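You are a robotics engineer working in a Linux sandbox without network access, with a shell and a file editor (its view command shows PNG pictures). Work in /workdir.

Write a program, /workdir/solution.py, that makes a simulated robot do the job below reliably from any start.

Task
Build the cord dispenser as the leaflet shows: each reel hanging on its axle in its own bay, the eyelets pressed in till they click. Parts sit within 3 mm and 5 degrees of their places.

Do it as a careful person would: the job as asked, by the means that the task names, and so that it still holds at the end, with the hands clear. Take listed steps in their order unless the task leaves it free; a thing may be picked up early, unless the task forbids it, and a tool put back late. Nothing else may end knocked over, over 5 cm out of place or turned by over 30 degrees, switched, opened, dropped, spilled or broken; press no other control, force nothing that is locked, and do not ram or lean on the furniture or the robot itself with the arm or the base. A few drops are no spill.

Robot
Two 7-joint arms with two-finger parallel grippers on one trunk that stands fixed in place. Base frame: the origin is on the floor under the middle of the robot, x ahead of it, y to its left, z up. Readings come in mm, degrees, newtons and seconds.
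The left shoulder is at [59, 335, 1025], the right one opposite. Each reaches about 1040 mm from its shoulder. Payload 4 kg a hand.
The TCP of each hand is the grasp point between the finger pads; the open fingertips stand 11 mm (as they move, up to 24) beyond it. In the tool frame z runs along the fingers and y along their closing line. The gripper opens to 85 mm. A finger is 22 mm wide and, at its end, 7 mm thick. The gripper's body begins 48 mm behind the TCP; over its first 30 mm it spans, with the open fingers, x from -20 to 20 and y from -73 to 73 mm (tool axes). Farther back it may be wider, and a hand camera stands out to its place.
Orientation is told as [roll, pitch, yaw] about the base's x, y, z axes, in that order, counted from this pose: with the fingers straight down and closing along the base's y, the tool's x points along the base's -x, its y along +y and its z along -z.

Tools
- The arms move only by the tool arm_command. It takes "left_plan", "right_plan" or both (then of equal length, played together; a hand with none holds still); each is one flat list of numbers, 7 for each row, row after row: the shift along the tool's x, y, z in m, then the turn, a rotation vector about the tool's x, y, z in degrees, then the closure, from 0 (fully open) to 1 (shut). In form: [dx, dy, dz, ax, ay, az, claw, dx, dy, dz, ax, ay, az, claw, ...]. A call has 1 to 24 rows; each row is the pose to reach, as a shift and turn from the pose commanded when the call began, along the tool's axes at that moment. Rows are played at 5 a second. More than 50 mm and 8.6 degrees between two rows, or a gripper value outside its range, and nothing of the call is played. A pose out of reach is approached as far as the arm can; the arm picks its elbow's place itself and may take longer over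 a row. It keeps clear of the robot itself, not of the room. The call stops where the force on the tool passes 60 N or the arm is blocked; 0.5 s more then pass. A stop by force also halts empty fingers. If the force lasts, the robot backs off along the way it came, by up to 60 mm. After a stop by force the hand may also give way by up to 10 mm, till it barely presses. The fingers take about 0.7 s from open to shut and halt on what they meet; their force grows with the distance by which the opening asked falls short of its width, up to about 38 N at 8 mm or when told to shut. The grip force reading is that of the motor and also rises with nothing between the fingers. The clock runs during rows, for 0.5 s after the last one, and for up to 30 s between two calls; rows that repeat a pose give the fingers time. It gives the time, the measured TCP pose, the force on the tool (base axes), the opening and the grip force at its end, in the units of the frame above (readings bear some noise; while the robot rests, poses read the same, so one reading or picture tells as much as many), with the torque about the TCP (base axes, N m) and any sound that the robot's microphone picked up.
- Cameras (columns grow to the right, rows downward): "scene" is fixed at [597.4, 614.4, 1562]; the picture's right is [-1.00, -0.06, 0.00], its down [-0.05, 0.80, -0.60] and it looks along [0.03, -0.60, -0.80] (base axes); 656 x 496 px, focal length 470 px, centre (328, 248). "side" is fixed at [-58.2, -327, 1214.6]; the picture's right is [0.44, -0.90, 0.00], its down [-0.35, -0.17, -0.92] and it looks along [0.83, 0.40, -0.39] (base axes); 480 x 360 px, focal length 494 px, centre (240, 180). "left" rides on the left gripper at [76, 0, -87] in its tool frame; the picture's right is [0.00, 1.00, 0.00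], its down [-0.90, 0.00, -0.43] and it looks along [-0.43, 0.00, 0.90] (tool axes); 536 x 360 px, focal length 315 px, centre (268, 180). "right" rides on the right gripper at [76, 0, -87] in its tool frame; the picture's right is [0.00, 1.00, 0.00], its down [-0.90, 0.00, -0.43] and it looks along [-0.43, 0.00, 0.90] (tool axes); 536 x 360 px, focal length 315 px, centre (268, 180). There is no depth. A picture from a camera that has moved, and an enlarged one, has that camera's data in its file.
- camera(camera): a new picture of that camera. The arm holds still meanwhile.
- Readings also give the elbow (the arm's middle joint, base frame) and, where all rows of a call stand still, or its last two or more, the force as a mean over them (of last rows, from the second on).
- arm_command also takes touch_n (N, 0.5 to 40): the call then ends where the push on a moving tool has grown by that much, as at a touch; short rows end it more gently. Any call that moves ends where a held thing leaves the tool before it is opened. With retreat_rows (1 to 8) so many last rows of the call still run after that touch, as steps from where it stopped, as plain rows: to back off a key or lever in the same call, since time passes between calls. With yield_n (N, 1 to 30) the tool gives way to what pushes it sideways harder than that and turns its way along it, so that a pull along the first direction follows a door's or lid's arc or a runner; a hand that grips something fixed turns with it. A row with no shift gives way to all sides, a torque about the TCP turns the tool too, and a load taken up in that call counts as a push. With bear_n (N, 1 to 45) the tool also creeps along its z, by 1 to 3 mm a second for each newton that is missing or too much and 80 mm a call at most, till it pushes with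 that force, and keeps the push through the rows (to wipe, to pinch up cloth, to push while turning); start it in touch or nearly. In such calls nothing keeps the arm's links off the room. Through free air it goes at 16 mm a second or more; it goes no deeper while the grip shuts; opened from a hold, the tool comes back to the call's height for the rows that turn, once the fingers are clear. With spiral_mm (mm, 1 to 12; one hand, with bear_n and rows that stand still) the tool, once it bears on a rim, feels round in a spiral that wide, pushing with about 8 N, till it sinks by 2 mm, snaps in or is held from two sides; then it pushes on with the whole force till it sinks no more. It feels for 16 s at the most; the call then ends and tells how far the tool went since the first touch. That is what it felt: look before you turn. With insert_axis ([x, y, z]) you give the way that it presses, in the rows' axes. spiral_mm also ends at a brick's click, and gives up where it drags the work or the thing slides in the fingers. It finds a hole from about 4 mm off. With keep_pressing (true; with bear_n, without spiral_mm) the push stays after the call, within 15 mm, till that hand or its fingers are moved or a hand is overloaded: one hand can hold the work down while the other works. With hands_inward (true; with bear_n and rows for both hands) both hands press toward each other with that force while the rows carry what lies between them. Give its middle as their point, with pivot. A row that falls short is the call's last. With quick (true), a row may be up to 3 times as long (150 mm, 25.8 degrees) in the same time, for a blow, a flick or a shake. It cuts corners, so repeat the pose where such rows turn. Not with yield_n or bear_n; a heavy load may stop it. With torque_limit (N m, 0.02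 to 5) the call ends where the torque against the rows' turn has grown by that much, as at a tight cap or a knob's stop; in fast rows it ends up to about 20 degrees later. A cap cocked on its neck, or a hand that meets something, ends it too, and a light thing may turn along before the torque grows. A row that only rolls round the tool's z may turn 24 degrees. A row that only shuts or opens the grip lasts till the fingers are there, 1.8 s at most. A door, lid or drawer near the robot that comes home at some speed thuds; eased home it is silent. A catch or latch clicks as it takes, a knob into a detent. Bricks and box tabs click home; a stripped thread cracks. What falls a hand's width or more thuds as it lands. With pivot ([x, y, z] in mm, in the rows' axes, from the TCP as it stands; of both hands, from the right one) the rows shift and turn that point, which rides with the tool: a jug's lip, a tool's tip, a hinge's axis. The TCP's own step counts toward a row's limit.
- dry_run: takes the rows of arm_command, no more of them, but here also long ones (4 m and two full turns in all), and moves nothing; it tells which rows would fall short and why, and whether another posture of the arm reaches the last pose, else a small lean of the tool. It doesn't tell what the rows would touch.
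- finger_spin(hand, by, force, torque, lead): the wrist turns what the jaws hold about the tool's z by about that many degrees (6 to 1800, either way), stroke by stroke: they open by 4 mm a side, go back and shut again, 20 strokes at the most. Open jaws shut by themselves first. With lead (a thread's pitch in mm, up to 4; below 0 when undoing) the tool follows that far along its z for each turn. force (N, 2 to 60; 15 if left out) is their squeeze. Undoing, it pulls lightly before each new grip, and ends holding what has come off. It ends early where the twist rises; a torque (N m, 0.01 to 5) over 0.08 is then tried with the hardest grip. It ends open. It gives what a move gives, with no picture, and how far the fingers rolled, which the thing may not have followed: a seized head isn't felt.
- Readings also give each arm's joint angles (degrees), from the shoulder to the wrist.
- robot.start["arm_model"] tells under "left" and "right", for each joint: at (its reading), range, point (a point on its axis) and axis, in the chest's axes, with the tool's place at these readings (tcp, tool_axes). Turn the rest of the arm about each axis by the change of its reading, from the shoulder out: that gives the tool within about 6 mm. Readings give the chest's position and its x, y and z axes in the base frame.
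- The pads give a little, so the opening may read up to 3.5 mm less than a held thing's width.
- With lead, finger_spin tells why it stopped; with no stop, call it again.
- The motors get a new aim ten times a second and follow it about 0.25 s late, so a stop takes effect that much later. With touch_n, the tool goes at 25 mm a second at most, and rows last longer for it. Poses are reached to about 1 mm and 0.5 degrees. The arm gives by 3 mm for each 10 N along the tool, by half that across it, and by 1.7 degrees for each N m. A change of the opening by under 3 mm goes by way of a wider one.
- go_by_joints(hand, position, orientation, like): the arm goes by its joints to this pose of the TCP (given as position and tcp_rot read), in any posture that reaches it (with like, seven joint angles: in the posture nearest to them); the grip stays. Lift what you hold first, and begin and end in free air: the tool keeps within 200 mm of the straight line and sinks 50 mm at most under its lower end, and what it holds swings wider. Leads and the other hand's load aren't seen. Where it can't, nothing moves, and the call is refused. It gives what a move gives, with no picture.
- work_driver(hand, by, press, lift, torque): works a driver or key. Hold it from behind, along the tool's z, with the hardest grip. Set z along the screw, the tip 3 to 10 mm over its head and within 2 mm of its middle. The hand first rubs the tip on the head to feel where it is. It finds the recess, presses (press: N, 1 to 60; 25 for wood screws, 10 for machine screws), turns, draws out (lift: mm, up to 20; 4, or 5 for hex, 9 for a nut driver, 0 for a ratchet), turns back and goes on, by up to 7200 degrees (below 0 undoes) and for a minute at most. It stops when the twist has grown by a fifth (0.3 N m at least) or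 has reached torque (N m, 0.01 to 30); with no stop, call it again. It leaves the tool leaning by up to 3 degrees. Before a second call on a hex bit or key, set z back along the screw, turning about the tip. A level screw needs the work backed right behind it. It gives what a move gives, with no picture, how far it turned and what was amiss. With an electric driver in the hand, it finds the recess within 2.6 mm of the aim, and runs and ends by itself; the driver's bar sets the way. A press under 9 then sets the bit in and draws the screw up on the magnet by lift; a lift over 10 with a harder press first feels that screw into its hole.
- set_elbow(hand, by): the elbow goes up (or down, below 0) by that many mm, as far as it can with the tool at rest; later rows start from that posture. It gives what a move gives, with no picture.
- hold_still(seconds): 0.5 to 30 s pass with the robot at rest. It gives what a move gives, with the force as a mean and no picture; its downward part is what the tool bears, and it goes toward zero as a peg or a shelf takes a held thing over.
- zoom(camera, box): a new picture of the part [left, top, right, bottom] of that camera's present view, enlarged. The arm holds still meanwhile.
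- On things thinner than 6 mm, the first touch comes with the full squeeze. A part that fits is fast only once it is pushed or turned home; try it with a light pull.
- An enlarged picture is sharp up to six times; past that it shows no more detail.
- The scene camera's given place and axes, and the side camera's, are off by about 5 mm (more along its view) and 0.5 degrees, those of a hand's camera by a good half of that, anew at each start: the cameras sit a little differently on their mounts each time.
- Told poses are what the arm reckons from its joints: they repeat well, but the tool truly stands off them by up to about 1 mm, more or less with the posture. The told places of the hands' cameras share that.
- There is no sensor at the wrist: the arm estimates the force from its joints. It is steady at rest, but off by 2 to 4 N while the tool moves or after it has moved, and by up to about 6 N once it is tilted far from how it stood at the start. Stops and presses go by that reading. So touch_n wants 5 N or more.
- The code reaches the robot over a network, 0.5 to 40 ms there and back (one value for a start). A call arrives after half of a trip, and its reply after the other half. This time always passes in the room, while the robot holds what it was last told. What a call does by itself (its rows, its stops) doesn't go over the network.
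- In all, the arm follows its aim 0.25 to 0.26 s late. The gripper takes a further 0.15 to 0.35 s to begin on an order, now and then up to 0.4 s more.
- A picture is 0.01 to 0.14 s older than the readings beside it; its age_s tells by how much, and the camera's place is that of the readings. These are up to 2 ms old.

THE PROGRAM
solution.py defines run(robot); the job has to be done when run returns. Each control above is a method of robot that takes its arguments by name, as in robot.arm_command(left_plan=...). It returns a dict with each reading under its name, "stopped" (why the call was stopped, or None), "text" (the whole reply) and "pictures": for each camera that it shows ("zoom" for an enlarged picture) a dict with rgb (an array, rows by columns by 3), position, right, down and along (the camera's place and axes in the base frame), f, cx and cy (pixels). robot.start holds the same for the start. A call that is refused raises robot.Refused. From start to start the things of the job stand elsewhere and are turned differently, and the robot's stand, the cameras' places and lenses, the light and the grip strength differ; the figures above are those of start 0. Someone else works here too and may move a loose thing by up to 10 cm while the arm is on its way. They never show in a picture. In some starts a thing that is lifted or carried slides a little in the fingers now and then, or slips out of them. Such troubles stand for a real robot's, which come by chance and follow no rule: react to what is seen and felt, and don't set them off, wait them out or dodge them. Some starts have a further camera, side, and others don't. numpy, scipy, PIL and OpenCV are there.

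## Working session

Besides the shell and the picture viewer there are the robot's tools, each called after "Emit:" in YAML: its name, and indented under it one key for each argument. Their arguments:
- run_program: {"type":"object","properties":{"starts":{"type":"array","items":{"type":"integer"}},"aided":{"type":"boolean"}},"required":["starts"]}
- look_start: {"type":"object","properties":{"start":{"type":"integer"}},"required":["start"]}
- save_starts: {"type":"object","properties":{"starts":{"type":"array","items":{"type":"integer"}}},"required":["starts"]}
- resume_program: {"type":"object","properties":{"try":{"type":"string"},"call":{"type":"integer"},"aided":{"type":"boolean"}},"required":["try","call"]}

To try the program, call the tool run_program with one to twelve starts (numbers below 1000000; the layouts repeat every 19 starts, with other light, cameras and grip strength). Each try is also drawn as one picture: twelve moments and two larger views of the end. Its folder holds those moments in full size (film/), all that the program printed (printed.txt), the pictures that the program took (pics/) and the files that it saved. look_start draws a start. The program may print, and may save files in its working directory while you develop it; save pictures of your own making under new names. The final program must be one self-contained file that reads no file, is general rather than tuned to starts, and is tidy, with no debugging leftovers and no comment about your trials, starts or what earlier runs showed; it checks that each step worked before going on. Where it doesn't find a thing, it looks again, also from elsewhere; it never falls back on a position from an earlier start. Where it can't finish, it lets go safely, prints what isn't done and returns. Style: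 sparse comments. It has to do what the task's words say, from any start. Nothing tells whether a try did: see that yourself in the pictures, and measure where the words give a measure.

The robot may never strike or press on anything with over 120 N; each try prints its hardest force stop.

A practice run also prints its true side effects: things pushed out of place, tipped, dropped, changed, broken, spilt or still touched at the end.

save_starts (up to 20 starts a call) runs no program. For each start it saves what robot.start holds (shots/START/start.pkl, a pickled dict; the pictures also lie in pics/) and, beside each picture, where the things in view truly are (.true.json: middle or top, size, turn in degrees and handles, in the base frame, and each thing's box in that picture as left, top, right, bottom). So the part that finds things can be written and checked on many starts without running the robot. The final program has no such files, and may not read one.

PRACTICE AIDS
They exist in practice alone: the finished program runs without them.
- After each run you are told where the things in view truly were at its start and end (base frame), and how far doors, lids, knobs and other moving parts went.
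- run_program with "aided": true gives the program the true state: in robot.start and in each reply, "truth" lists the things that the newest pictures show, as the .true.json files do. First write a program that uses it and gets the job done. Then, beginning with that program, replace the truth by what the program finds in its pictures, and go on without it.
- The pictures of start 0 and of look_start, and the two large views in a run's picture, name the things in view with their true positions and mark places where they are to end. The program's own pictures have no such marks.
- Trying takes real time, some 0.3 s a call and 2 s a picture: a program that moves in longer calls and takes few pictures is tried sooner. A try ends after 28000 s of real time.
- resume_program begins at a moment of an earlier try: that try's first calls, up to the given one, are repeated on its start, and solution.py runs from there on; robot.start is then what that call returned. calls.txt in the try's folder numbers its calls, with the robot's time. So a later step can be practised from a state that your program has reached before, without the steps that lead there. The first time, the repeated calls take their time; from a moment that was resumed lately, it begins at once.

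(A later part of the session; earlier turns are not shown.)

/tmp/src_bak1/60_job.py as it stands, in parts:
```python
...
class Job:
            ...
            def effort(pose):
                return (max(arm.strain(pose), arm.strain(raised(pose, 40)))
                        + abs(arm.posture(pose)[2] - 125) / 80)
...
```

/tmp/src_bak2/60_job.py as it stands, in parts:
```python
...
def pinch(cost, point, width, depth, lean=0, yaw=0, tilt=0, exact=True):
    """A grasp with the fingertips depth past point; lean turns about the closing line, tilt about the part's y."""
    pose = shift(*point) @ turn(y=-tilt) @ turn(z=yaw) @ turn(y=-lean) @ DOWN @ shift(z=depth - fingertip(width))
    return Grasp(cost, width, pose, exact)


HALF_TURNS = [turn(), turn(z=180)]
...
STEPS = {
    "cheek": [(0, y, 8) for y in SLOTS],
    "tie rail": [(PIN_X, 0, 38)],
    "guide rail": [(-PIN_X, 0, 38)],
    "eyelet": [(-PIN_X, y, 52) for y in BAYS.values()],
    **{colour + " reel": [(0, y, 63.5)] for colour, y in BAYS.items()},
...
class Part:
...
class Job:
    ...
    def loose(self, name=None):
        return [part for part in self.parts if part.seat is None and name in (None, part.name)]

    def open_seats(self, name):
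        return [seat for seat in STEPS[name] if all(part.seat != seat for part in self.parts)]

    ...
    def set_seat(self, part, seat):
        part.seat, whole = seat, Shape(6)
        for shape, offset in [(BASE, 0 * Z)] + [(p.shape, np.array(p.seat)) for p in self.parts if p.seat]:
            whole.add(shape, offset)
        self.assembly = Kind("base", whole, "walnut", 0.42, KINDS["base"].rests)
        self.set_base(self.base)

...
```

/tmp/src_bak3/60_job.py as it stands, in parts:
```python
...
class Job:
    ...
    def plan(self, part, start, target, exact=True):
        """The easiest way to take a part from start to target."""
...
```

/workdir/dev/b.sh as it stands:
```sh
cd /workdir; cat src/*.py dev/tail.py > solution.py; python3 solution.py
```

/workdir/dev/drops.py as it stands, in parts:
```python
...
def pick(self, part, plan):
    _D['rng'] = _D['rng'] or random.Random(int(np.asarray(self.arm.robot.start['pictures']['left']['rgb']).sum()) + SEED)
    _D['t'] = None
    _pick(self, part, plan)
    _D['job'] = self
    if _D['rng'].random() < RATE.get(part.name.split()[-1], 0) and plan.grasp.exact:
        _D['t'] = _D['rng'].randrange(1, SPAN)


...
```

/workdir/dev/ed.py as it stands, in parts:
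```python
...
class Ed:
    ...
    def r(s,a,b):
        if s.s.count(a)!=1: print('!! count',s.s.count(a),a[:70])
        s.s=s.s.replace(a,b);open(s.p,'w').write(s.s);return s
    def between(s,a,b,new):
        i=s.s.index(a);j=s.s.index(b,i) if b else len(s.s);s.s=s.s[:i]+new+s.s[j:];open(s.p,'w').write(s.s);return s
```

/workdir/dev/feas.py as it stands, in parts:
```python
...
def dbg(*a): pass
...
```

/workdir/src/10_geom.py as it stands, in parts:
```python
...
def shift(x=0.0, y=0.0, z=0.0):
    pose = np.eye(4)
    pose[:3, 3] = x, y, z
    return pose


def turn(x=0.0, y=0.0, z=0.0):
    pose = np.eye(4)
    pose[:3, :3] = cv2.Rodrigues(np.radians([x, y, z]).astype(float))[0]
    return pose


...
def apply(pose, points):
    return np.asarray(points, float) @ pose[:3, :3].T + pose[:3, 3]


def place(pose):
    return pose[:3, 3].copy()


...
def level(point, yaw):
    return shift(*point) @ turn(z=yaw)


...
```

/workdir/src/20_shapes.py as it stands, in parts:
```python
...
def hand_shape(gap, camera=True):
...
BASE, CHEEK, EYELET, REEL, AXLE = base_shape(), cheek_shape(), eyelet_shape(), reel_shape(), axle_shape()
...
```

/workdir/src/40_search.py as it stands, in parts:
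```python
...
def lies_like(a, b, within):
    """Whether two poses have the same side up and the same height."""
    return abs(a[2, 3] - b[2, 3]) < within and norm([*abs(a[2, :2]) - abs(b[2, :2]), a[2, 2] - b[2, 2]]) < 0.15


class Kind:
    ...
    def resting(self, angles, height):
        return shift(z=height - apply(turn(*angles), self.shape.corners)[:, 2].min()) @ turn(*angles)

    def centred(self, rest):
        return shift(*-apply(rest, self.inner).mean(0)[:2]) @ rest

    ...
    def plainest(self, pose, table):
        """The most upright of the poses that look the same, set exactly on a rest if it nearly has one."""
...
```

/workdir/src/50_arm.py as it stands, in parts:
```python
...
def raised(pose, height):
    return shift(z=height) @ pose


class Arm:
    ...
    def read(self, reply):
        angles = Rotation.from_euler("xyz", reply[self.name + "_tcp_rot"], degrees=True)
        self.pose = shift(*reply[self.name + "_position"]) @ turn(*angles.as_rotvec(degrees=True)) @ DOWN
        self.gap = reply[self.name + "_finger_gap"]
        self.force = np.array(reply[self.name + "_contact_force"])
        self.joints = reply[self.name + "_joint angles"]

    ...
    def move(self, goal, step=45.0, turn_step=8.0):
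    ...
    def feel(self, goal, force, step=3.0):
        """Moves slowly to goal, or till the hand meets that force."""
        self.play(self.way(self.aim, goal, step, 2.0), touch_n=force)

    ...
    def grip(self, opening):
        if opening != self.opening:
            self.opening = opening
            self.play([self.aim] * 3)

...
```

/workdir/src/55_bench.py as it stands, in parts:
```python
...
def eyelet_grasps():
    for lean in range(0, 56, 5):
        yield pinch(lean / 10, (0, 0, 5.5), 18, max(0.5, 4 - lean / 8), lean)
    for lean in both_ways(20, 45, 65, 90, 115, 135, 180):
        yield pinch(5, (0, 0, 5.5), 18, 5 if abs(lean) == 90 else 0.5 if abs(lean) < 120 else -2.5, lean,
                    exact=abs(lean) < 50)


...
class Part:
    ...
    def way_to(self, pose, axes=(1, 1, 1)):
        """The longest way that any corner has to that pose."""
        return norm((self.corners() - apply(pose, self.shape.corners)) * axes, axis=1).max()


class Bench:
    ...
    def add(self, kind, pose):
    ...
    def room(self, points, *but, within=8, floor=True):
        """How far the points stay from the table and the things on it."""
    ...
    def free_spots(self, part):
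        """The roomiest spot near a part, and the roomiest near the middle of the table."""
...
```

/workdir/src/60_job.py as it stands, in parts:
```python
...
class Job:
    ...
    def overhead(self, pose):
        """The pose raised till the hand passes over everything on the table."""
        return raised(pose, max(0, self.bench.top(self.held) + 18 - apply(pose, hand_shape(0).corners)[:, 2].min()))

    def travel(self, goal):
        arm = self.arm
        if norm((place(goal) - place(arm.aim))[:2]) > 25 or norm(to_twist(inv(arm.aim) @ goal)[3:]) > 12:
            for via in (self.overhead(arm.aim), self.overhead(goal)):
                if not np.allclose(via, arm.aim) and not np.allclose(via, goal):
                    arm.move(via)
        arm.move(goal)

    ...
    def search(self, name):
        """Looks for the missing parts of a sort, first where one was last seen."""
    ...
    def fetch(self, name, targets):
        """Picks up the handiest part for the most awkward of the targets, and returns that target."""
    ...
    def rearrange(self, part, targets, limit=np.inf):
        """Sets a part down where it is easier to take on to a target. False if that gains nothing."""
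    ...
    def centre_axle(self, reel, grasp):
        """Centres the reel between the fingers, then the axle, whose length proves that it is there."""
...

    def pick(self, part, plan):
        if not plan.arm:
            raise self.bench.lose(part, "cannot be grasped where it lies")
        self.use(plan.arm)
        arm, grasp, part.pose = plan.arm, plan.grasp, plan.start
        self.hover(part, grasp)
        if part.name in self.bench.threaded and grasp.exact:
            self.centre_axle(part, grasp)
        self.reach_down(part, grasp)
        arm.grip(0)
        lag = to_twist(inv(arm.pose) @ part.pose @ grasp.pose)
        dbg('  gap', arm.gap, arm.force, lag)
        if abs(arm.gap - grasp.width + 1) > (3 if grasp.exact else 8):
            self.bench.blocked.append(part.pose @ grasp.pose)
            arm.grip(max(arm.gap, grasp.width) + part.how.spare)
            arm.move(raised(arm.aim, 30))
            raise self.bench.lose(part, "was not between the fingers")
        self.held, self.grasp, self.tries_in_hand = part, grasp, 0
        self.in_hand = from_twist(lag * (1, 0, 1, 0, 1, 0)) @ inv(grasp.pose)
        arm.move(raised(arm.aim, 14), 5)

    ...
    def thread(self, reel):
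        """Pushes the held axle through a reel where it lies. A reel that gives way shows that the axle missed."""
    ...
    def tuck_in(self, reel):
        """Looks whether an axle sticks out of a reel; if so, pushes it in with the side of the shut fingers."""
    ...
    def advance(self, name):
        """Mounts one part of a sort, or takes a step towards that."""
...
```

View /workdir/pics/a.png

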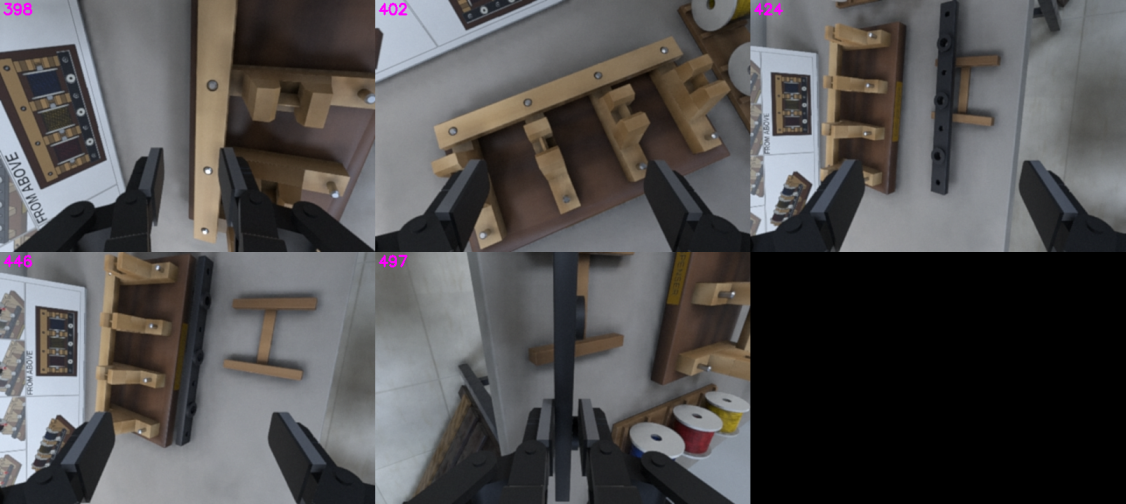

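```bash
cd /workdir && cat dev/ed.py && python3 - <<'E' 2>&1 | tail
exec(open('dev/ed.py').read())
Ed(40).r('13.7, [(0, 0), (90, 0), (180, 0)]','13.7, [(0, 0), (0, 90), (180, 0)]')
e=Ed(55)
e.r('''    for lean in both_ways(20, 45, 65, 90, 115, 135, 180):
        yield pinch(5, (0, 0, 5.5), 18, 5 if abs(lean) == 90 else 0.5 if abs(lean) < 120 else -2.5, lean,
                    exact=abs(lean) < 50)
''','''    for lean in both_ways(20, 45, 65, 90, 115, 180):
        yield pinch(5, (0, 0, 5.5), 18, 0.5 if lean % 90 else 4, lean, exact=abs(lean) < 50)
    for side in (-1, 1):
        yield pinch(5, (SGN * 3.5 * side, 0, 2), 18, 1.5, 135 * side, exact=False)
''')
e.r('''            found += [(8, home @ shift(x) @ kind.resting((0, roll), 0)) for home in homes
                      for x in both_ways(0, 20) for roll in both_ways(57, 112)
''','''            found += [(8, shift(x) @ home @ kind.centred(kind.resting((0, roll), 1.5))) for home in homes
                      for x in (5, 18) for roll in both_ways(57, 112)
''')
e.r('''            lying = {EYELET: [(0, 90)], CHEEK: [(0, 0), (90, 0)]}.get(part.shape, [(0, 0)])
            found += [(8, level(spot, yaw) @ kind.centred(kind.resting(angles, 0))) for spot in self.free_spots(part)
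                      for angles in lying for yaw in range(0, 360 if any(angles) else 180, 30)]
''','''            lying = {EYELET: [(0, 90)], CHEEK: [(0, 0), (90, 0)]}.get(part.shape, [(0, 0)])
            found += [(8, level(spot, yaw) @ kind.centred(kind.resting(angles, 3 * (part.shape is EYELET))))
                      for spot in self.free_spots(part)
                      for angles in lying for yaw in range(0, 360 if any(angles) else 180, 30)]
''')
e.r('''        pose = kind.plainest(pose, self.table)
        self.parts.append(Part(kind, pose))
        homes = self.homes[kind.name]
''','''        pose = kind.plainest(pose, self.table)
        part, homes = Part(kind, pose), self.homes[kind.name]
        self.parts.append(part)
        for seat, twin in itertools.product(self.open_seats(kind.name), HALF_TURNS):
            if kind.shape is not EYELET and part.way_to(self.base @ shift(*seat) @ twin) < 2.5:
                self.set_seat(part, seat)
''')
e.r('for seat in STEPS[name] if all','for seat in STEPS.get(name, ()) if all')
e=Ed(60)
e.r('''        if part.name in self.bench.threaded and grasp.exact:
            self.centre_axle(part, grasp)
''','''        if mounting and part.shape is REEL:
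            self.centre_axle(part, grasp)
''')
e.r('def pick(self, part, plan):','def pick(self, part, plan, mounting=False):')
e.r('''                self.pick(part, plan)
                return plan.end''','''                self.pick(part, plan, mounting=True)
                return plan.end''')
e.r('''        except Setback:
            arm.move(goal(-65, 0), 5)
            raise
''','''        except Setback:
            if not self.held:
                bench.threaded.add(reel.name)
                bench.last_seen[reel.name] = place(reel.pose)
            arm.move(goal(-65, 0), 5)
            raise
''')
e.between('''        if abs(offset) < 5:
''','''    def advance(self''','''        facing = reel.pose @ turn(z=180 * (offset > 0))
        outward = shift(*(offset + 7 * np.sign(offset)) * reel.pose[:3, 1])
        goals = [facing @ pinch(0, (0, -44, 0), 0, 5, 0, yaw, tilt).pose
                 for yaw in (-90, 90) for tilt in both_ways(0, 15, 30)]
        goals = [goal for goal in goals if arm.effort(goal) < np.inf and all(
            bench.room(apply(pose, hand_shape(0).skin), reel) > 2 for pose in (goal, outward @ goal))]
        if abs(offset) > 7 and goals:
            goal = min(goals, key=arm.effort)
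            self.travel(self.overhead(outward @ goal))
            arm.grip(0)
            arm.move(raised(outward @ goal, 45), 20)
            for pose in (outward @ goal, goal):
                arm.feel(pose, 8, 4)
            arm.move(self.overhead(arm.aim), 10)

    def prepare_reel(self, name):
        """Takes a step towards a reel that lies ready with its axle in it. True if it does already."""
        bench = self.bench
        self.search(name)
        reel, threaded = bench.loose(name)[0], name in bench.threaded
        cradled = lies_like(raised(reel.kind.rests[0], bench.table), reel.pose, 3)
        roomy = bench.room(apply(reel.pose, REEL.skin * (1.2, 2.6, 1)), reel, floor=False) > 1
        if not (cradled or threaded and roomy and reel.pose[2, 2] > 0.99) and self.rearrange(reel, []):
            return False
        if not threaded:
            self.fetch("axle", [reel.pose])
            self.thread(reel)
        elif bench.last_seen.pop(name, None) is not None:
            self.tuck_in(reel)
        return threaded

''')
E
grep -n "def advance" -B3 src/60_job.py; sed -i 's/def pick(self, part, plan):/def pick(self, part, plan, mounting=False):/; s/_pick(self, part, plan)/_pick(self, part, plan, mounting)/' dev/drops.py
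python3 - <<'E' 2>&1 | tail
SGN=1
import glob
exec(''.join(open(f).read() for f in sorted(glob.glob('/workdir/src/*.py'))))
for g in list(eyelet_grasps())[-2:]:
    P=apply(g.pose,hand_shape(18).skin); print(11-P[:,2].max(), P[:,0].min(),P[:,0].max())
E
```

```text
import glob
class Ed:
    def __init__(s,k): s.p=glob.glob(f'/workdir/src/{k}*.py')[0];s.s=open(s.p).read()
    def r(s,a,b):
        if s.s.count(a)!=1: print('!! count',s.s.count(a),a[:70])
        s.s=s.s.replace(a,b);open(s.p,'w').write(s.s);return s
    def between(s,a,b,new):
        i=s.s.index(a);j=s.s.index(b,i) if b else len(s.s);s.s=s.s[:i]+new+s.s[j:];open(s.p,'w').write(s.s);return s
533-            self.tuck_in(reel)
534-        return threaded
535-
536:    def advance(self, name):
1.5753787975412479 -10.924621202458745 185.93051944777918
1.5753787975412514 -193.0015872596446 10.924621202458752
```

```bash
cd /workdir && sed -i 's/SGN \* 3.5 \* side/3.5 * side/' src/55_bench.py && cat > dev/final.py <<'E'
import glob,re
s=''.join(open(f).read() for f in sorted(glob.glob('/workdir/src/*.py')))
s=''.join(l for l in s.splitlines(True) if not l.strip().startswith('dbg(') and not l.rstrip().endswith('# dbg'))
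open('/workdir/solution.py','w').write(s)
compile(s,'s','exec')
for i,l in enumerate(s.splitlines(),1):
    if len(l)>120 or 'dbg' in l: print(i,l)
print(len(s.splitlines()),'lines')
E
python3 dev/final.py; python3 -m pyflakes solution.py 2>&1 | tail -5; timeout 500 python3 dev/feas.py side down edge flip 2>&1 | tail -12 | cut -c1-200; sh dev/b.sh
```

```text
948             yield pinch(6 + abs(y) / 20 - depth / 2, (0, y, 5), 10 if abs(tilt) == 90 else 23, depth, 0, 90, tilt, False)
1689 lines
python3.13: No module named pyflakes
Traceback (most recent call last):
  File "/workdir/dev/feas.py", line 31, in <module>
    try: job.fetch(name,[b.loose('red reel')[0].pose] if name=='axle' else [b.base@shift(*STEPS[name][t%len(STEPS[name])])])
         ~~~~~~~~~^^^^^^^^^^^^^^^^^^^^^^^^^^^^^^^^^^^^^^^^^^^^^^^^^^^^^^^^^^^^^^^^^^^^^^^^^^^^^^^^^^^^^^^^^^^^^^^^^^^^^^^^^^
  File "/workdir/src/60_job.py", line 247, in fetch
    self.pick(part, plan, mounting=True)
    ~~~~~~~~~^^^^^^^^^^^^^^^^^^^^^^^^^^^
TypeError: pick() got an unexpected keyword argument 'mounting'
```

```bash
cd /workdir && sed -i -E 's/def pick\((s[a-z]*), ?part, ?plan\)/def pick(\1,part,plan,mounting=False)/' dev/feas.py dev/plan.py; timeout 560 python3 dev/feas.py side down edge flip 2>&1 | tail -12 | cut -c1-200
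```

```text
Traceback (most recent call last):
  File "/workdir/dev/feas.py", line 31, in <module>
    try: job.fetch(name,[b.loose('red reel')[0].pose] if name=='axle' else [b.base@shift(*STEPS[name][t%len(STEPS[name])])])
         ~~~~~~~~~^^^^^^^^^^^^^^^^^^^^^^^^^^^^^^^^^^^^^^^^^^^^^^^^^^^^^^^^^^^^^^^^^^^^^^^^^^^^^^^^^^^^^^^^^^^^^^^^^^^^^^^^^^
  File "/workdir/src/60_job.py", line 247, in fetch
    self.pick(part, plan, mounting=True)
    ~~~~~~~~~^^^^^^^^^^^^^^^^^^^^^^^^^^^
TypeError: pick() got an unexpected keyword argument 'mounting'
```

```bash
cd /workdir && grep -n "def pick" dev/feas.py dev/plan.py; sed -i -E 's/def pick\(([a-z, ]*plan)\)/def pick(\1,mounting=False)/' dev/feas.py dev/plan.py; timeout 560 python3 dev/feas.py side down edge flip 2>&1 | tail -12 | cut -c1-200
```

```text
dev/feas.py:23:    def pick(part,plan):
dev/plan.py:19:    def pick(part,plan):
side 13(0s) 29>13(6s) 12(0s) 13(0s) 11(0s) 13(0s) 25>10(6s) 26>11(8s) 24>10(7s) 30>13(6s) 10(0s) 27>10(7s)
down 35>15(6s) 32>10(6s) 35>14(6s) 31>10(7s) 32>11(7s) 33>13(7s) 31>11(4s) 31>10(4s) 32>12(5s) 35>14(6s) 31>10(5s) 34>14(6s)
edge 63>2(1s) 63>5(6s) 60>5(6s) 61>2(1s) - 65>3(2s) 61>3(2s) - 61>6(8s) 63>5(6s) 63>5(6s) -
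flip 89>61>2(2s) 89>61>5(11s) 89>31>5(14s) 91>61>2(2s) 92>61>2(2s) 90>61>3(3s) 89>61>3(2s) 89>61>2(1s) 89>61>6(14s) 92>61>5(11s) 89>31>6(13s) 89>61>2(1s)
```

```bash
cd /workdir && cat dev/feas.py | cut -c1-220
```

```text
__name__='x'
import sys;A=sys.argv[1:];sys.argv=sys.argv[:1]
exec(open('/workdir/dev/plan.py').read())
def dbg(*a): pass
rng=np.random.default_rng(0)
CASES={'cheek':('cheek',(90,0)),'side':('eyelet',(90,0)),'down':('eyelet',(180,0)),'axle':('axle',(0,0)),'reel':('red reel',(0,0)),'flange':('red reel',(90,0)),'tie':('tie rail',(0,0)),'edge':('guide rail',(0,90)),'flip'
for c in A:
  name,ang=CASES[c];res=[]
  for t in range(12):
    job=truejob(t);b=job.bench;kind=KINDS[name]
    for n in STEPS:
        if n==name or 'reel' in n: break
        for s in STEPS[n]: b.set_seat(b.loose(n)[0],s)
    part=b.loose(name)[0];src=place(part.pose);b.parts.remove(part)
    for p in b.loose(name): p.name='other'
    for _ in range(300):
        xy=src+rng.random()*.7*(place(b.base)-src)+rng.normal(size=3)*45
        pose=level((*xy[:2],740),rng.random()*360 if 'rail' not in name else rng.normal()*8)@kind.resting(ang,12*(c=='flip'))
        if xy[0]>520 and b.room(apply(pose,kind.shape.skin),floor=False)>(2 if c!='flip' else -.5): break
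    else: res.append('-');continue
    t0=time.time()
    b.add(kind,pose);out=[]
    def pick(part,plan,mounting=False):
        if not plan.arm: raise Setback
        job.arm=plan.arm;job.cur=part;out.append(f'{plan.cost:.0f}')
    def sd(p):
        b.parts.remove(job.cur)
        if kind.shape in RAILS and p[2,2]<.99: p=level((*p[:2,3],740),heading(p@turn(z=90))-90)@kind.resting((0,0 if p[2,2]>0 else 90),12)
        b.add(kind,p)
    job.pick=pick;job.search=lambda n:None;job.set_down=sd
    try: job.fetch(name,[b.loose('red reel')[0].pose] if name=='axle' else [b.base@shift(*STEPS[name][t%len(STEPS[name])])])
    except Setback: out.append('XX')
    res.append('>'.join(out)+f'({time.time()-t0:.0f}s)')
    if out[-1]=='XX' and os.environ.get('V'):
      part=b.loose(name)[0];a=job.arms[0];print([(i,round(float(a.effort(part.pose@g.pose))) if a.effort(part.pose@g.pose)<99 else np.array(a.posture(part.pose@g.pose)).round(),round(b.room(apply(part.pose@g.pose,hand_sh
  print(c,*res,flush=True)
```

Emit:
run_program:
  starts: [100,101,102,103,104,105,106,107,108,109,110,111]
  aided: true

```text
start 100: the program ran to its end; ended at 598 s after 419 calls; force stops 0; side effects: none; picture: runs/016_start100/film.png
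truly, at the start (base frame, mm): dispenser base middle [741.0, 30.0, 750.0], turned -104.0 degrees; side cheek middle [618.0, 218.0, 775.0], turned -76.0 degrees; side cheek middle [576.0, 277.0, 775.0], turned -88.0 degrees; side cheek middle [748.0, 208.0, 775.0], turned -82.0 degrees; side cheek middle [718.0, 281.0, 775.0], turned -79.0 degrees; steel axle middle [560.0, -288.0, 761.0], turned 177.0 degrees; red reel middle [669.0, -178.0, 776.0], turned 173.0 degrees; steel axle middle [615.0, -291.0, 761.0], turned 177.0 degrees; yellow reel middle [753.0, -189.0, 776.0], turned 173.0 degrees; steel axle middle [669.0, -294.0, 761.0], turned 177.0 degrees; blue reel middle [584.0, -167.0, 776.0], turned 173.0 degrees; guide rail middle [557.0, 51.0, 759.0], turned -90.0 degrees; tie rail middle [611.0, 51.0, 757.0], turned -90.0 degrees; cord eyelet middle [582.0, 381.0, 755.0], turned -98.0 degrees; cord eyelet middle [632.0, 374.0, 755.0], turned -98.0 degrees; cord eyelet middle [681.0, 367.0, 755.0], turned -98.0 degrees
truly, at the end (base frame, mm): dispenser base middle [741.0, 30.0, 750.0], turned -104.0 degrees; side cheek middle [749.0, 64.0, 783.0], turned -104.0 degrees; side cheek middle [733.0, -4.0, 783.0], turned -104.0 degrees; side cheek middle [716.0, -72.0, 783.0], turned -104.0 degrees; side cheek middle [766.0, 131.0, 783.0], turned -104.0 degrees; steel axle middle [725.0, -38.0, 804.0], turned 166.0 degrees; red reel middle [758.0, 98.0, 803.0], turned -14.0 degrees; steel axle middle [741.0, 30.0, 804.0], turned 166.0 degrees; yellow reel middle [741.0, 30.0, 803.0], turned 167.0 degrees; steel axle middle [757.0, 98.0, 804.0], turned 166.0 degrees; blue reel middle [725.0, -38.0, 803.0], turned 166.0 degrees; guide rail middle [697.0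, 40.0, 785.0], turned -104.0 degrees; tie rail middle [784.0, 19.0, 783.0], turned -104.0 degrees; cord eyelet middle [697.0, 40.0, 793.0], turned -105.0 degrees; cord eyelet middle [680.0, -28.0, 793.0], turned -113.0 degrees; cord eyelet middle [714.0, 108.0, 793.0], turned -106.0 degrees

start 101: the program ran to its end; ended at 726 s after 493 calls; force stops 0; side effects: none; picture: runs/016_start101/film.png
truly, at the start (base frame, mm): dispenser base middle [730.0, 27.0, 750.0], turned -92.0 degrees; side cheek middle [576.0, 170.0, 775.0], turned -102.0 degrees; side cheek middle [608.0, 268.0, 775.0], turned -100.0 degrees; side cheek middle [744.0, 202.0, 775.0], turned -81.0 degrees; side cheek middle [800.0, 264.0, 775.0], turned -71.0 degrees; steel axle middle [592.0, -265.0, 761.0], turned 153.0 degrees; red reel middle [721.0, -180.0, 776.0], turned 177.0 degrees; steel axle middle [641.0, -290.0, 761.0], turned 153.0 degrees; yellow reel middle [806.0, -185.0, 776.0], turned 177.0 degrees; steel axle middle [690.0, -315.0, 761.0], turned 153.0 degrees; blue reel middle [636.0, -175.0, 776.0], turned 177.0 degrees; guide rail middle [526.0, -6.0, 759.0], turned -91.0 degrees; tie rail middle [580.0, -7.0, 757.0], turned -91.0 degrees; cord eyelet middle [636.0, 354.0, 755.0], turned -60.0 degrees; cord eyelet middle [679.0, 379.0, 755.0], turned -60.0 degrees; cord eyelet middle [722.0, 404.0, 755.0], turned -60.0 degrees
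truly, at the end (base frame, mm): dispenser base middle [730.0, 26.0, 750.0], turned -92.0 degrees; side cheek middle [730.0, -9.0, 783.0], turned -91.0 degrees; side cheek middle [733.0, 131.0, 783.0], turned -91.0 degrees; side cheek middle [731.0, 62.0, 783.0], turned -91.0 degrees; side cheek middle [727.0, -78.0, 783.0], turned -91.0 degrees; steel axle middle [728.0, -44.0, 804.0], turned -2.0 degrees; red reel middle [731.0, 96.0, 803.0], turned 178.0 degrees; steel axle middle [731.0, 27.0, 804.0], turned 178.0 degrees; yellow reel middle [731.0, 26.0, 803.0], turned 178.0 degrees; steel axle middle [732.0, 95.0, 804.0], turned -2.0 degrees; blue reel middle [728.0, -43.0, 803.0], turned 178.0 degrees; guide rail middle [685.0, 27.0, 785.0], turned -92.0 degrees; tie rail middle [776.0, 25.0, 783.0], turned -92.0 degrees; cord eyelet middle [683.0, -43.0, 793.0], turned -76.0 degrees; cord eyelet middle [687.0, 97.0, 793.0], turned -89.0 degrees; cord eyelet middle [685.0, 27.0, 793.0], turned -87.0 degrees

start 102: the program ran to its end; ended at 584 s after 420 calls; force stops 0; side effects: none; picture: runs/016_start102/film.png
truly, at the start (base frame, mm): dispenser base middle [723.0, 44.0, 750.0], turned -94.0 degrees; side cheek middle [564.0, 200.0, 775.0], turned -100.0 degrees; side cheek middle [623.0, 266.0, 775.0], turned -93.0 degrees; side cheek middle [838.0, 209.0, 775.0], turned -89.0 degrees; side cheek middle [793.0, 272.0, 775.0], turned -84.0 degrees; steel axle middle [642.0, -284.0, 761.0], turned 168.0 degrees; red reel middle [670.0, -171.0, 776.0], turned 179.0 degrees; steel axle middle [696.0, -295.0, 761.0], turned 168.0 degrees; yellow reel middle [755.0, -172.0, 776.0], turned 179.0 degrees; steel axle middle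 [749.0, -307.0, 761.0], turned 168.0 degrees; blue reel middle [585.0, -169.0, 776.0], turned 179.0 degrees; guide rail middle [556.0, 14.0, 759.0], turned -88.0 degrees; tie rail middle [610.0, 15.0, 757.0], turned -88.0 degrees; cord eyelet middle [618.0, 326.0, 755.0], turned -81.0 degrees; cord eyelet middle [667.0, 334.0, 755.0], turned -81.0 degrees; cord eyelet middle [717.0, 342.0, 755.0], turned -81.0 degrees
truly, at the end (base frame, mm): dispenser base middle [723.0, 44.0, 750.0], turned -94.0 degrees; side cheek middle [726.0, 79.0, 783.0], turned -94.0 degrees; side cheek middle [716.0, -60.0, 783.0], turned -94.0 degrees; side cheek middle [730.0, 149.0, 783.0], turned -94.0 degrees; side cheek middle [721.0, 9.0, 783.0], turned -94.0 degrees; steel axle middle [719.0, -25.0, 804.0], turned 176.0 degrees; red reel middle [728.0, 114.0, 803.0], turned 176.0 degrees; steel axle middle [723.0, 44.0, 804.0], turned -4.0 degrees; yellow reel middle [723.0, 44.0, 803.0], turned 176.0 degrees; steel axle middle [728.0, 114.0, 804.0], turned 176.0 degrees; blue reel middle [719.0, -26.0, 803.0], turned 177.0 degrees; guide rail middle [678.0, 47.0, 785.0], turned -94.0 degrees; tie rail middle [768.0, 41.0, 783.0], turned -94.0 degrees; cord eyelet middle [678.0, 47.0, 793.0], turned -95.0 degrees; cord eyelet middle [683.0, 117.0, 793.0], turned -83.0 degrees; cord eyelet middle [673.0, -23.0, 793.0], turned -112.0 degrees

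start 103: the program ran to its end; ended at 616 s after 433 calls; force stops 0; side effects: none; picture: runs/016_start103/film.png
truly, at the start (base frame, mm): dispenser base middle [767.0, 32.0, 750.0], turned -65.0 degrees; side cheek middle [611.0, 225.0, 775.0], turned -94.0 degrees; side cheek middle [598.0, 294.0, 775.0], turned -92.0 degrees; side cheek middle [770.0, 221.0, 775.0], turned -92.0 degrees; side cheek middle [743.0, 291.0, 775.0], turned -91.0 degrees; steel axle middle [614.0, -268.0, 761.0], turned -177.0 degrees; red reel middle [718.0, -181.0, 776.0], turned 179.0 degrees; steel axle middle [669.0, -265.0, 761.0], turned -177.0 degrees; yellow reel middle [803.0, -182.0, 776.0], turned 179.0 degrees; steel axle middle [724.0, -262.0, 761.0], turned -177.0 degrees; blue reel middle [633.0, -179.0, 776.0], turned 179.0 degrees; guide rail middle [522.0, 58.0, 759.0], turned -89.0 degrees; tie rail middle [576.0, 59.0, 757.0], turned -89.0 degrees; cord eyelet middle [627.0, 344.0, 755.0], turned -64.0 degrees; cord eyelet middle [672.0, 365.0, 755.0], turned -64.0 degrees; cord eyelet middle [717.0, 387.0, 755.0], turned -64.0 degrees
truly, at the end (base frame, mm): dispenser base middle [767.0, 32.0, 750.0], turned -65.0 degrees; side cheek middle [812.0, -63.0, 783.0], turned -65.0 degrees; side cheek middle [752.0, 64.0, 783.0], turned -65.0 degrees; side cheek middle [782.0, 0.0, 783.0], turned -65.0 degrees; side cheek middle [722.0, 127.0, 783.0], turned -64.0 degrees; steel axle middle [797.0, -31.0, 804.0], turned -155.0 degrees; red reel middle [736.0, 96.0, 803.0], turned -154.0 degrees; yellow reel middle [767.0, 32.0, 803.0], turned -155.0 degrees; steel axle middle [737.0, 95.0, 804.0], turned -154.0 degrees; blue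 reel middle [798.0, -31.0, 803.0], turned -154.0 degrees; guide rail middle [726.0, 13.0, 785.0], turned -65.0 degrees; tie rail middle [807.0, 52.0, 783.0], turned -64.0 degrees; cord eyelet middle [756.0, -51.0, 793.0], turned -83.0 degrees; cord eyelet middle [696.0, 76.0, 793.0], turned -70.0 degrees; cord eyelet middle [726.0, 13.0, 793.0], turned -117.0 degrees; eyelet block middle [672.0, 365.0, 747.0], turned -64.0 degrees

start 104: the program ran to its end; ended at 590 s after 416 calls; force stops 0; side effects: none; picture: runs/016_start104/film.png
truly, at the start (base frame, mm): dispenser base middle [764.0, 49.0, 750.0], turned -86.0 degrees; side cheek middle [586.0, 200.0, 775.0], turned -101.0 degrees; side cheek middle [609.0, 271.0, 775.0], turned -101.0 degrees; side cheek middle [783.0, 225.0, 775.0], turned -85.0 degrees; side cheek middle [782.0, 290.0, 775.0], turned -91.0 degrees; steel axle middle [604.0, -270.0, 761.0], turned 180.0 degrees; red reel middle [625.0, -159.0, 776.0], turned 171.0 degrees; steel axle middle [659.0, -270.0, 761.0], turned 180.0 degrees; yellow reel middle [709.0, -171.0, 776.0], turned 171.0 degrees; steel axle middle [714.0, -270.0, 761.0], turned 180.0 degrees; blue reel middle [541.0, -146.0, 776.0], turned 171.0 degrees; guide rail middle [560.0, 36.0, 759.0], turned -88.0 degrees; tie rail middle [614.0, 39.0, 757.0], turned -88.0 degrees; cord eyelet middle [665.0, 336.0, 755.0], turned -81.0 degrees; cord eyelet middle [714.0, 344.0, 755.0], turned -81.0 degrees; cord eyelet middle [764.0, 351.0, 755.0], turned -81.0 degrees
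truly, at the end (base frame, mm): dispenser base middle [764.0, 49.0, 750.0], turned -86.0 degrees; side cheek middle [762.0, 84.0, 783.0], turned -86.0 degrees; side cheek middle [767.0, 14.0, 783.0], turned -86.0 degrees; side cheek middle [758.0, 154.0, 783.0], turned -86.0 degrees; side cheek middle [771.0, -56.0, 783.0], turned -86.0 degrees; steel axle middle [768.0, -21.0, 804.0], turned -176.0 degrees; red reel middle [760.0, 119.0, 803.0], turned -176.0 degrees; steel axle middle [764.0, 49.0, 804.0], turned -176.0 degrees; yellow reel middle [764.0, 49.0, 803.0], turned -176.0 degrees; steel axle middle [760.0, 119.0, 804.0], turned -176.0 degrees; blue reel middle [769.0, -21.0, 803.0], turned 4.0 degrees; guide rail middle [719.0, 46.0, 785.0], turned -86.0 degrees; tie rail middle [809.0, 52.0, 783.0], turned -86.0 degrees; cord eyelet middle [723.0, -24.0, 793.0], turned -89.0 degrees; cord eyelet middle [719.0, 46.0, 793.0], turned -103.0 degrees; cord eyelet middle [714.0, 116.0, 793.0], turned -93.0 degrees

start 105: the program ran to its end; ended at 619 s after 424 calls; force stops 0; side effects: none; picture: runs/016_start105/film.png
truly, at the start (base frame, mm): dispenser base middle [761.0, 32.0, 750.0], turned -107.0 degrees; side cheek middle [569.0, 164.0, 775.0], turned -85.0 degrees; side cheek middle [622.0, 215.0, 775.0], turned -84.0 degrees; side cheek middle [764.0, 232.0, 775.0], turned -89.0 degrees; side cheek middle [753.0, 286.0, 775.0], turned -83.0 degrees; steel axle middle [658.0, -305.0, 761.0], turned -172.0 degrees; red reel middle [690.0, -171.0, 776.0], turned 175.0 degrees; steel axle middle [713.0, -297.0, 761.0], turned -172.0 degrees; yellow reel middle [775.0, -178.0, 776.0], turned 175.0 degrees; steel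 axle middle [767.0, -289.0, 761.0], turned -172.0 degrees; blue reel middle [605.0, -164.0, 776.0], turned 175.0 degrees; guide rail middle [558.0, 13.0, 759.0], turned -91.0 degrees; tie rail middle [612.0, 12.0, 757.0], turned -91.0 degrees; cord eyelet middle [583.0, 375.0, 755.0], turned -96.0 degrees; cord eyelet middle [632.0, 369.0, 755.0], turned -96.0 degrees; cord eyelet middle [682.0, 364.0, 755.0], turned -96.0 degrees
truly, at the end (base frame, mm): dispenser base middle [761.0, 32.0, 750.0], turned -107.0 degrees; side cheek middle [730.0, -69.0, 783.0], turned -107.0 degrees; side cheek middle [751.0, -2.0, 783.0], turned -107.0 degrees; side cheek middle [771.0, 65.0, 783.0], turned -107.0 degrees; side cheek middle [791.0, 132.0, 783.0], turned -107.0 degrees; steel axle middle [741.0, -35.0, 804.0], turned 163.0 degrees; red reel middle [780.0, 99.0, 803.0], turned 163.0 degrees; steel axle middle [781.0, 99.0, 804.0], turned 163.0 degrees; yellow reel middle [760.0, 31.0, 803.0], turned 163.0 degrees; steel axle middle [761.0, 31.0, 804.0], turned 163.0 degrees; blue reel middle [741.0, -35.0, 803.0], turned 163.0 degrees; guide rail middle [717.0, 45.0, 785.0], turned -107.0 degrees; tie rail middle [803.0, 19.0, 783.0], turned -107.0 degrees; cord eyelet middle [737.0, 112.0, 793.0], turned -112.0 degrees; cord eyelet middle [697.0, -22.0, 793.0], turned -111.0 degrees; cord eyelet middle [717.0, 45.0, 793.0], turned -108.0 degrees

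start 106: the program ran to its end; ended at 623 s after 447 calls; force stops 0; side effects: none; picture: runs/016_start106/film.png
truly, at the start (base frame, mm): dispenser base middle [708.0, 50.0, 750.0], turned -90.0 degrees; side cheek middle [597.0, 224.0, 775.0], turned -84.0 degrees; side cheek middle [588.0, 276.0, 775.0], turned -93.0 degrees; side cheek middle [804.0, 216.0, 775.0], turned -92.0 degrees; side cheek middle [817.0, 273.0, 775.0], turned -113.0 degrees; steel axle middle [636.0, -286.0, 761.0], turned -153.0 degrees; red reel middle [725.0, -145.0, 776.0], turned -179.0 degrees; steel axle middle [686.0, -261.0, 761.0], turned -153.0 degrees; yellow reel middle [810.0, -143.0, 776.0], turned -179.0 degrees; steel axle middle [735.0, -237.0, 761.0], turned -153.0 degrees; blue reel middle [640.0, -147.0, 776.0], turned -179.0 degrees; guide rail middle [534.0, 29.0, 759.0], turned -91.0 degrees; tie rail middle [588.0, 29.0, 757.0], turned -91.0 degrees; cord eyelet middle [666.0, 362.0, 755.0], turned -74.0 degrees; cord eyelet middle [714.0, 376.0, 755.0], turned -74.0 degrees; cord eyelet middle [762.0, 390.0, 755.0], turned -74.0 degrees
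truly, at the end (base frame, mm): dispenser base middle [709.0, 50.0, 750.0], turned -90.0 degrees; side cheek middle [708.0, 15.0, 783.0], turned -90.0 degrees; side cheek middle [708.0, -55.0, 783.0], turned -90.0 degrees; side cheek middle [709.0, 85.0, 783.0], turned -90.0 degrees; side cheek middle [709.0, 155.0, 783.0], turned -90.0 degrees; steel axle middle [708.0, -19.0, 804.0], turned 179.0 degrees; red reel middle [709.0, 121.0, 803.0], turned 180.0 degrees; yellow reel middle [709.0, 51.0, 803.0], turned 179.0 degrees; steel axle middle [709.0, 51.0, 804.0], turned 180.0 degrees; blue reel middle [708.0, -20.0, 803.0], turned -1.0 degrees; guide rail middle [663.0, 51.0, 785.0], turned -91.0 degrees; tie rail middle [754.0, 50.0, 783.0], turned -90.0 degrees; cord eyelet middle [664.0, 121.0, 793.0], turned -91.0 degrees; cord eyelet middle [662.0, -19.0, 793.0], turned -88.0 degrees; cord eyelet middle [663.0, 51.0, 793.0], turned -107.0 degrees; eyelet block middle [714.0, 376.0, 747.0], turned -74.0 degrees

start 107: the program ran to its end; ended at 608 s after 436 calls; force stops 0; side effects: none; picture: runs/016_start107/film.png
truly, at the start (base frame, mm): dispenser base middle [735.0, 36.0, 750.0], turned -89.0 degrees; side cheek middle [568.0, 214.0, 775.0], turned -100.0 degrees; side cheek middle [572.0, 276.0, 775.0], turned -81.0 degrees; side cheek middle [699.0, 223.0, 775.0], turned -94.0 degrees; side cheek middle [888.0, 253.0, 775.0], turned -79.0 degrees; steel axle middle [671.0, -317.0, 761.0], turned -163.0 degrees; red reel middle [681.0, -166.0, 776.0], turned 172.0 degrees; steel axle middle [724.0, -301.0, 761.0], turned -163.0 degrees; yellow reel middle [765.0, -178.0, 776.0], turned 172.0 degrees; steel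 axle middle [776.0, -285.0, 761.0], turned -163.0 degrees; blue reel middle [597.0, -153.0, 776.0], turned 172.0 degrees; guide rail middle [527.0, 32.0, 759.0], turned -91.0 degrees; tie rail middle [581.0, 31.0, 757.0], turned -91.0 degrees; cord eyelet middle [615.0, 403.0, 755.0], turned -121.0 degrees; cord eyelet middle [658.0, 377.0, 755.0], turned -121.0 degrees; cord eyelet middle [701.0, 352.0, 755.0], turned -121.0 degrees
truly, at the end (base frame, mm): dispenser base middle [735.0, 36.0, 750.0], turned -89.0 degrees; side cheek middle [738.0, -69.0, 783.0], turned -89.0 degrees; side cheek middle [735.0, 71.0, 783.0], turned -89.0 degrees; side cheek middle [736.0, 1.0, 783.0], turned -89.0 degrees; side cheek middle [734.0, 141.0, 783.0], turned -89.0 degrees; steel axle middle [735.0, 36.0, 804.0], turned 1.0 degrees; red reel middle [734.0, 106.0, 803.0], turned -179.0 degrees; steel axle middle [734.0, 106.0, 804.0], turned -179.0 degrees; yellow reel middle [735.0, 36.0, 803.0], turned -179.0 degrees; steel axle middle [737.0, -34.0, 804.0], turned -179.0 degrees; blue reel middle [737.0, -33.0, 803.0], turned -178.0 degrees; guide rail middle [690.0, 35.0, 785.0], turned -89.0 degrees; tie rail middle [781.0, 37.0, 783.0], turned -89.0 degrees; cord eyelet middle [689.0, 105.0, 793.0], turned -164.0 degrees; cord eyelet middle [690.0, 35.0, 793.0], turned -133.0 degrees; cord eyelet middle [691.0, -35.0, 793.0], turned -141.0 degrees

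start 108: the program ran to its end; ended at 658 s after 447 calls; force stops 0; side effects: none; picture: runs/016_start108/film.png
truly, at the start (base frame, mm): dispenser base middle [763.0, 15.0, 750.0], turned -88.0 degrees; side cheek middle [593.0, 188.0, 775.0], turned -84.0 degrees; side cheek middle [561.0, 248.0, 775.0], turned -101.0 degrees; side cheek middle [722.0, 180.0, 775.0], turned -92.0 degrees; side cheek middle [698.0, 258.0, 775.0], turned -117.0 degrees; steel axle middle [652.0, -303.0, 761.0], turned 175.0 degrees; red reel middle [669.0, -182.0, 776.0], turned 176.0 degrees; steel axle middle [707.0, -308.0, 761.0], turned 175.0 degrees; yellow reel middle [754.0, -187.0, 776.0], turned 176.0 degrees; steel axle middle [762.0, -312.0, 761.0], turned 175.0 degrees; blue reel middle [584.0, -176.0, 776.0], turned 176.0 degrees; guide rail middle [533.0, 21.0, 759.0], turned -91.0 degrees; tie rail middle [587.0, 20.0, 757.0], turned -91.0 degrees; cord eyelet middle [625.0, 337.0, 755.0], turned -89.0 degrees; cord eyelet middle [675.0, 338.0, 755.0], turned -89.0 degrees; cord eyelet middle [725.0, 339.0, 755.0], turned -89.0 degrees
truly, at the end (base frame, mm): dispenser base middle [764.0, 15.0, 750.0], turned -88.0 degrees; side cheek middle [765.0, -20.0, 783.0], turned -88.0 degrees; side cheek middle [769.0, -90.0, 783.0], turned -88.0 degrees; side cheek middle [762.0, 50.0, 783.0], turned -88.0 degrees; side cheek middle [759.0, 120.0, 783.0], turned 92.0 degrees; steel axle middle [767.0, -54.0, 804.0], turned -177.0 degrees; red reel middle [760.0, 86.0, 803.0], turned -177.0 degrees; yellow reel middle [764.0, 16.0, 803.0], turned -177.0 degrees; steel axle middle [764.0, 16.0, 804.0], turned -177.0 degrees; blue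 reel middle [767.0, -54.0, 803.0], turned -177.0 degrees; guide rail middle [718.0, 13.0, 785.0], turned -87.0 degrees; tie rail middle [809.0, 17.0, 783.0], turned -87.0 degrees; cord eyelet middle [715.0, 83.0, 793.0], turned -95.0 degrees; cord eyelet middle [721.0, -57.0, 793.0], turned -107.0 degrees; cord eyelet middle [718.0, 13.0, 793.0], turned -113.0 degrees; eyelet block middle [675.0, 338.0, 747.0], turned -89.0 degrees

start 109: the program ran to its end; ended at 594 s after 421 calls; force stops 0; side effects: none; picture: runs/016_start109/film.png
truly, at the start (base frame, mm): dispenser base middle [748.0, 26.0, 750.0], turned -92.0 degrees; side cheek middle [579.0, 231.0, 775.0], turned -91.0 degrees; side cheek middle [580.0, 285.0, 775.0], turned -105.0 degrees; side cheek middle [762.0, 202.0, 775.0], turned -83.0 degrees; side cheek middle [719.0, 279.0, 775.0], turned -85.0 degrees; steel axle middle [544.0, -276.0, 761.0], turned 163.0 degrees; red reel middle [631.0, -155.0, 776.0], turned 178.0 degrees; steel axle middle [596.0, -292.0, 761.0], turned 163.0 degrees; yellow reel middle [716.0, -158.0, 776.0], turned 178.0 degrees; steel axle middle [649.0, -307.0, 761.0], turned 163.0 degrees; blue reel middle [546.0, -153.0, 776.0], turned 178.0 degrees; guide rail middle [553.0, 22.0, 759.0], turned -87.0 degrees; tie rail middle [607.0, 25.0, 757.0], turned -87.0 degrees; cord eyelet middle [695.0, 390.0, 755.0], turned -92.0 degrees; cord eyelet middle [745.0, 388.0, 755.0], turned -92.0 degrees; cord eyelet middle [795.0, 386.0, 755.0], turned -92.0 degrees
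truly, at the end (base frame, mm): dispenser base middle [748.0, 26.0, 750.0], turned -92.0 degrees; side cheek middle [744.0, -79.0, 783.0], turned -92.0 degrees; side cheek middle [750.0, 130.0, 783.0], turned -92.0 degrees; side cheek middle [748.0, 61.0, 783.0], turned -92.0 degrees; side cheek middle [747.0, -9.0, 783.0], turned -91.0 degrees; steel axle middle [745.0, -45.0, 804.0], turned 178.0 degrees; red reel middle [750.0, 95.0, 803.0], turned 179.0 degrees; yellow reel middle [747.0, 25.0, 803.0], turned 179.0 degrees; steel axle middle [750.0, 95.0, 804.0], turned 178.0 degrees; blue reel middle [745.0, -44.0, 803.0], turned 180.0 degrees; guide rail middle [702.0, 26.0, 785.0], turned -91.0 degrees; tie rail middle [792.0, 24.0, 783.0], turned -91.0 degrees; cord eyelet middle [700.0, -44.0, 793.0], turned -132.0 degrees; cord eyelet middle [702.0, 26.0, 793.0], turned -131.0 degrees; cord eyelet middle [704.0, 96.0, 793.0], turned -109.0 degrees; axle rest middle [596.0, -292.0, 750.0], turned -107.0 degrees

start 110: the program ran to its end; ended at 1269 s after 787 calls; force stops 0; side effects: none; picture: runs/016_start110/film.png
truly, at the start (base frame, mm): dispenser base middle [733.0, 43.0, 750.0], turned -89.0 degrees; side cheek middle [612.0, 214.0, 775.0], turned -86.0 degrees; side cheek middle [569.0, 278.0, 775.0], turned -84.0 degrees; side cheek middle [798.0, 222.0, 775.0], turned -96.0 degrees; side cheek middle [769.0, 287.0, 775.0], turned -85.0 degrees; steel axle middle [593.0, -280.0, 761.0], turned -153.0 degrees; red reel middle [618.0, -144.0, 776.0], turned 180.0 degrees; steel axle middle [642.0, -255.0, 761.0], turned -153.0 degrees; yellow reel middle [703.0, -145.0, 776.0], turned 180.0 degrees; steel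 axle middle [691.0, -230.0, 761.0], turned -153.0 degrees; blue reel middle [533.0, -144.0, 776.0], turned 180.0 degrees; guide rail middle [551.0, 58.0, 759.0], turned -88.0 degrees; tie rail middle [605.0, 60.0, 757.0], turned -88.0 degrees; cord eyelet middle [654.0, 354.0, 755.0], turned -87.0 degrees; cord eyelet middle [704.0, 356.0, 755.0], turned -87.0 degrees; cord eyelet middle [754.0, 358.0, 755.0], turned -87.0 degrees
truly, at the end (base frame, mm): dispenser base middle [733.0, 43.0, 750.0], turned -89.0 degrees; side cheek middle [734.0, 8.0, 783.0], turned -88.0 degrees; side cheek middle [732.0, 77.0, 783.0], turned -88.0 degrees; side cheek middle [731.0, 147.0, 783.0], turned -88.0 degrees; side cheek middle [736.0, -62.0, 783.0], turned -88.0 degrees; red reel middle [732.0, 112.0, 803.0], turned 1.0 degrees; steel axle middle [642.0, -255.0, 761.0], turned -153.0 degrees; yellow reel middle [733.0, 43.0, 803.0], turned -179.0 degrees; blue reel middle [533.0, -144.0, 776.0], turned 180.0 degrees; guide rail middle [688.0, 42.0, 785.0], turned -89.0 degrees; tie rail middle [778.0, 44.0, 783.0], turned -89.0 degrees; cord eyelet middle [688.0, 42.0, 793.0], turned -93.0 degrees; cord eyelet middle [689.0, -28.0, 793.0], turned -107.0 degrees; cord eyelet middle [686.0, 112.0, 793.0], turned -112.0 degrees; eyelet block middle [704.0, 356.0, 747.0], turned -87.0 degrees; axle rest middle [642.0, -255.0, 750.0], turned -63.0 degrees
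Giving up: the axle cannot be grasped where it lies. Not mounted: blue reel

start 111: the program ran to its end; ended at 568 s after 413 calls; force stops 0; side effects: none; picture: runs/016_start111/film.png
truly, at the start (base frame, mm): dispenser base middle [732.0, 32.0, 750.0], turned -88.0 degrees; side cheek middle [593.0, 228.0, 775.0], turned -90.0 degrees; side cheek middle [610.0, 285.0, 775.0], turned -93.0 degrees; side cheek middle [727.0, 192.0, 775.0], turned -87.0 degrees; side cheek middle [825.0, 279.0, 775.0], turned -120.0 degrees; steel axle middle [628.0, -291.0, 761.0], turned 171.0 degrees; red reel middle [712.0, -165.0, 776.0], turned -173.0 degrees; steel axle middle [683.0, -300.0, 761.0], turned 171.0 degrees; yellow reel middle [796.0, -155.0, 776.0], turned -173.0 degrees; steel axle middle [737.0, -309.0, 761.0], turned 171.0 degrees; blue reel middle [628.0, -175.0, 776.0], turned -173.0 degrees; guide rail middle [568.0, 41.0, 759.0], turned -87.0 degrees; tie rail middle [622.0, 44.0, 757.0], turned -87.0 degrees; cord eyelet middle [586.0, 335.0, 755.0], turned -80.0 degrees; cord eyelet middle [635.0, 344.0, 755.0], turned -80.0 degrees; cord eyelet middle [685.0, 353.0, 755.0], turned -80.0 degrees
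truly, at the end (base frame, mm): dispenser base middle [733.0, 32.0, 750.0], turned -88.0 degrees; side cheek middle [732.0, 67.0, 783.0], turned -88.0 degrees; side cheek middle [734.0, -3.0, 783.0], turned -88.0 degrees; side cheek middle [736.0, -73.0, 783.0], turned -88.0 degrees; side cheek middle [729.0, 137.0, 783.0], turned -88.0 degrees; steel axle middle [735.0, -38.0, 804.0], turned -178.0 degrees; red reel middle [731.0, 102.0, 803.0], turned -178.0 degrees; steel axle middle [733.0, 32.0, 804.0], turned -178.0 degrees; yellow reel middle [733.0, 32.0, 803.0], turned -178.0 degrees; steel axle middle [731.0, 102.0, 804.0], turned -178.0 degrees; blue reel middle [735.0, -38.0, 803.0], turned -178.0 degrees; guide rail middle [687.0, 30.0, 785.0], turned -88.0 degrees; tie rail middle [778.0, 34.0, 783.0], turned -88.0 degrees; cord eyelet middle [687.0, 30.0, 793.0], turned -75.0 degrees; cord eyelet middle [689.0, -40.0, 793.0], turned -88.0 degrees; cord eyelet middle [685.0, 100.0, 793.0], turned -94.0 degrees
```

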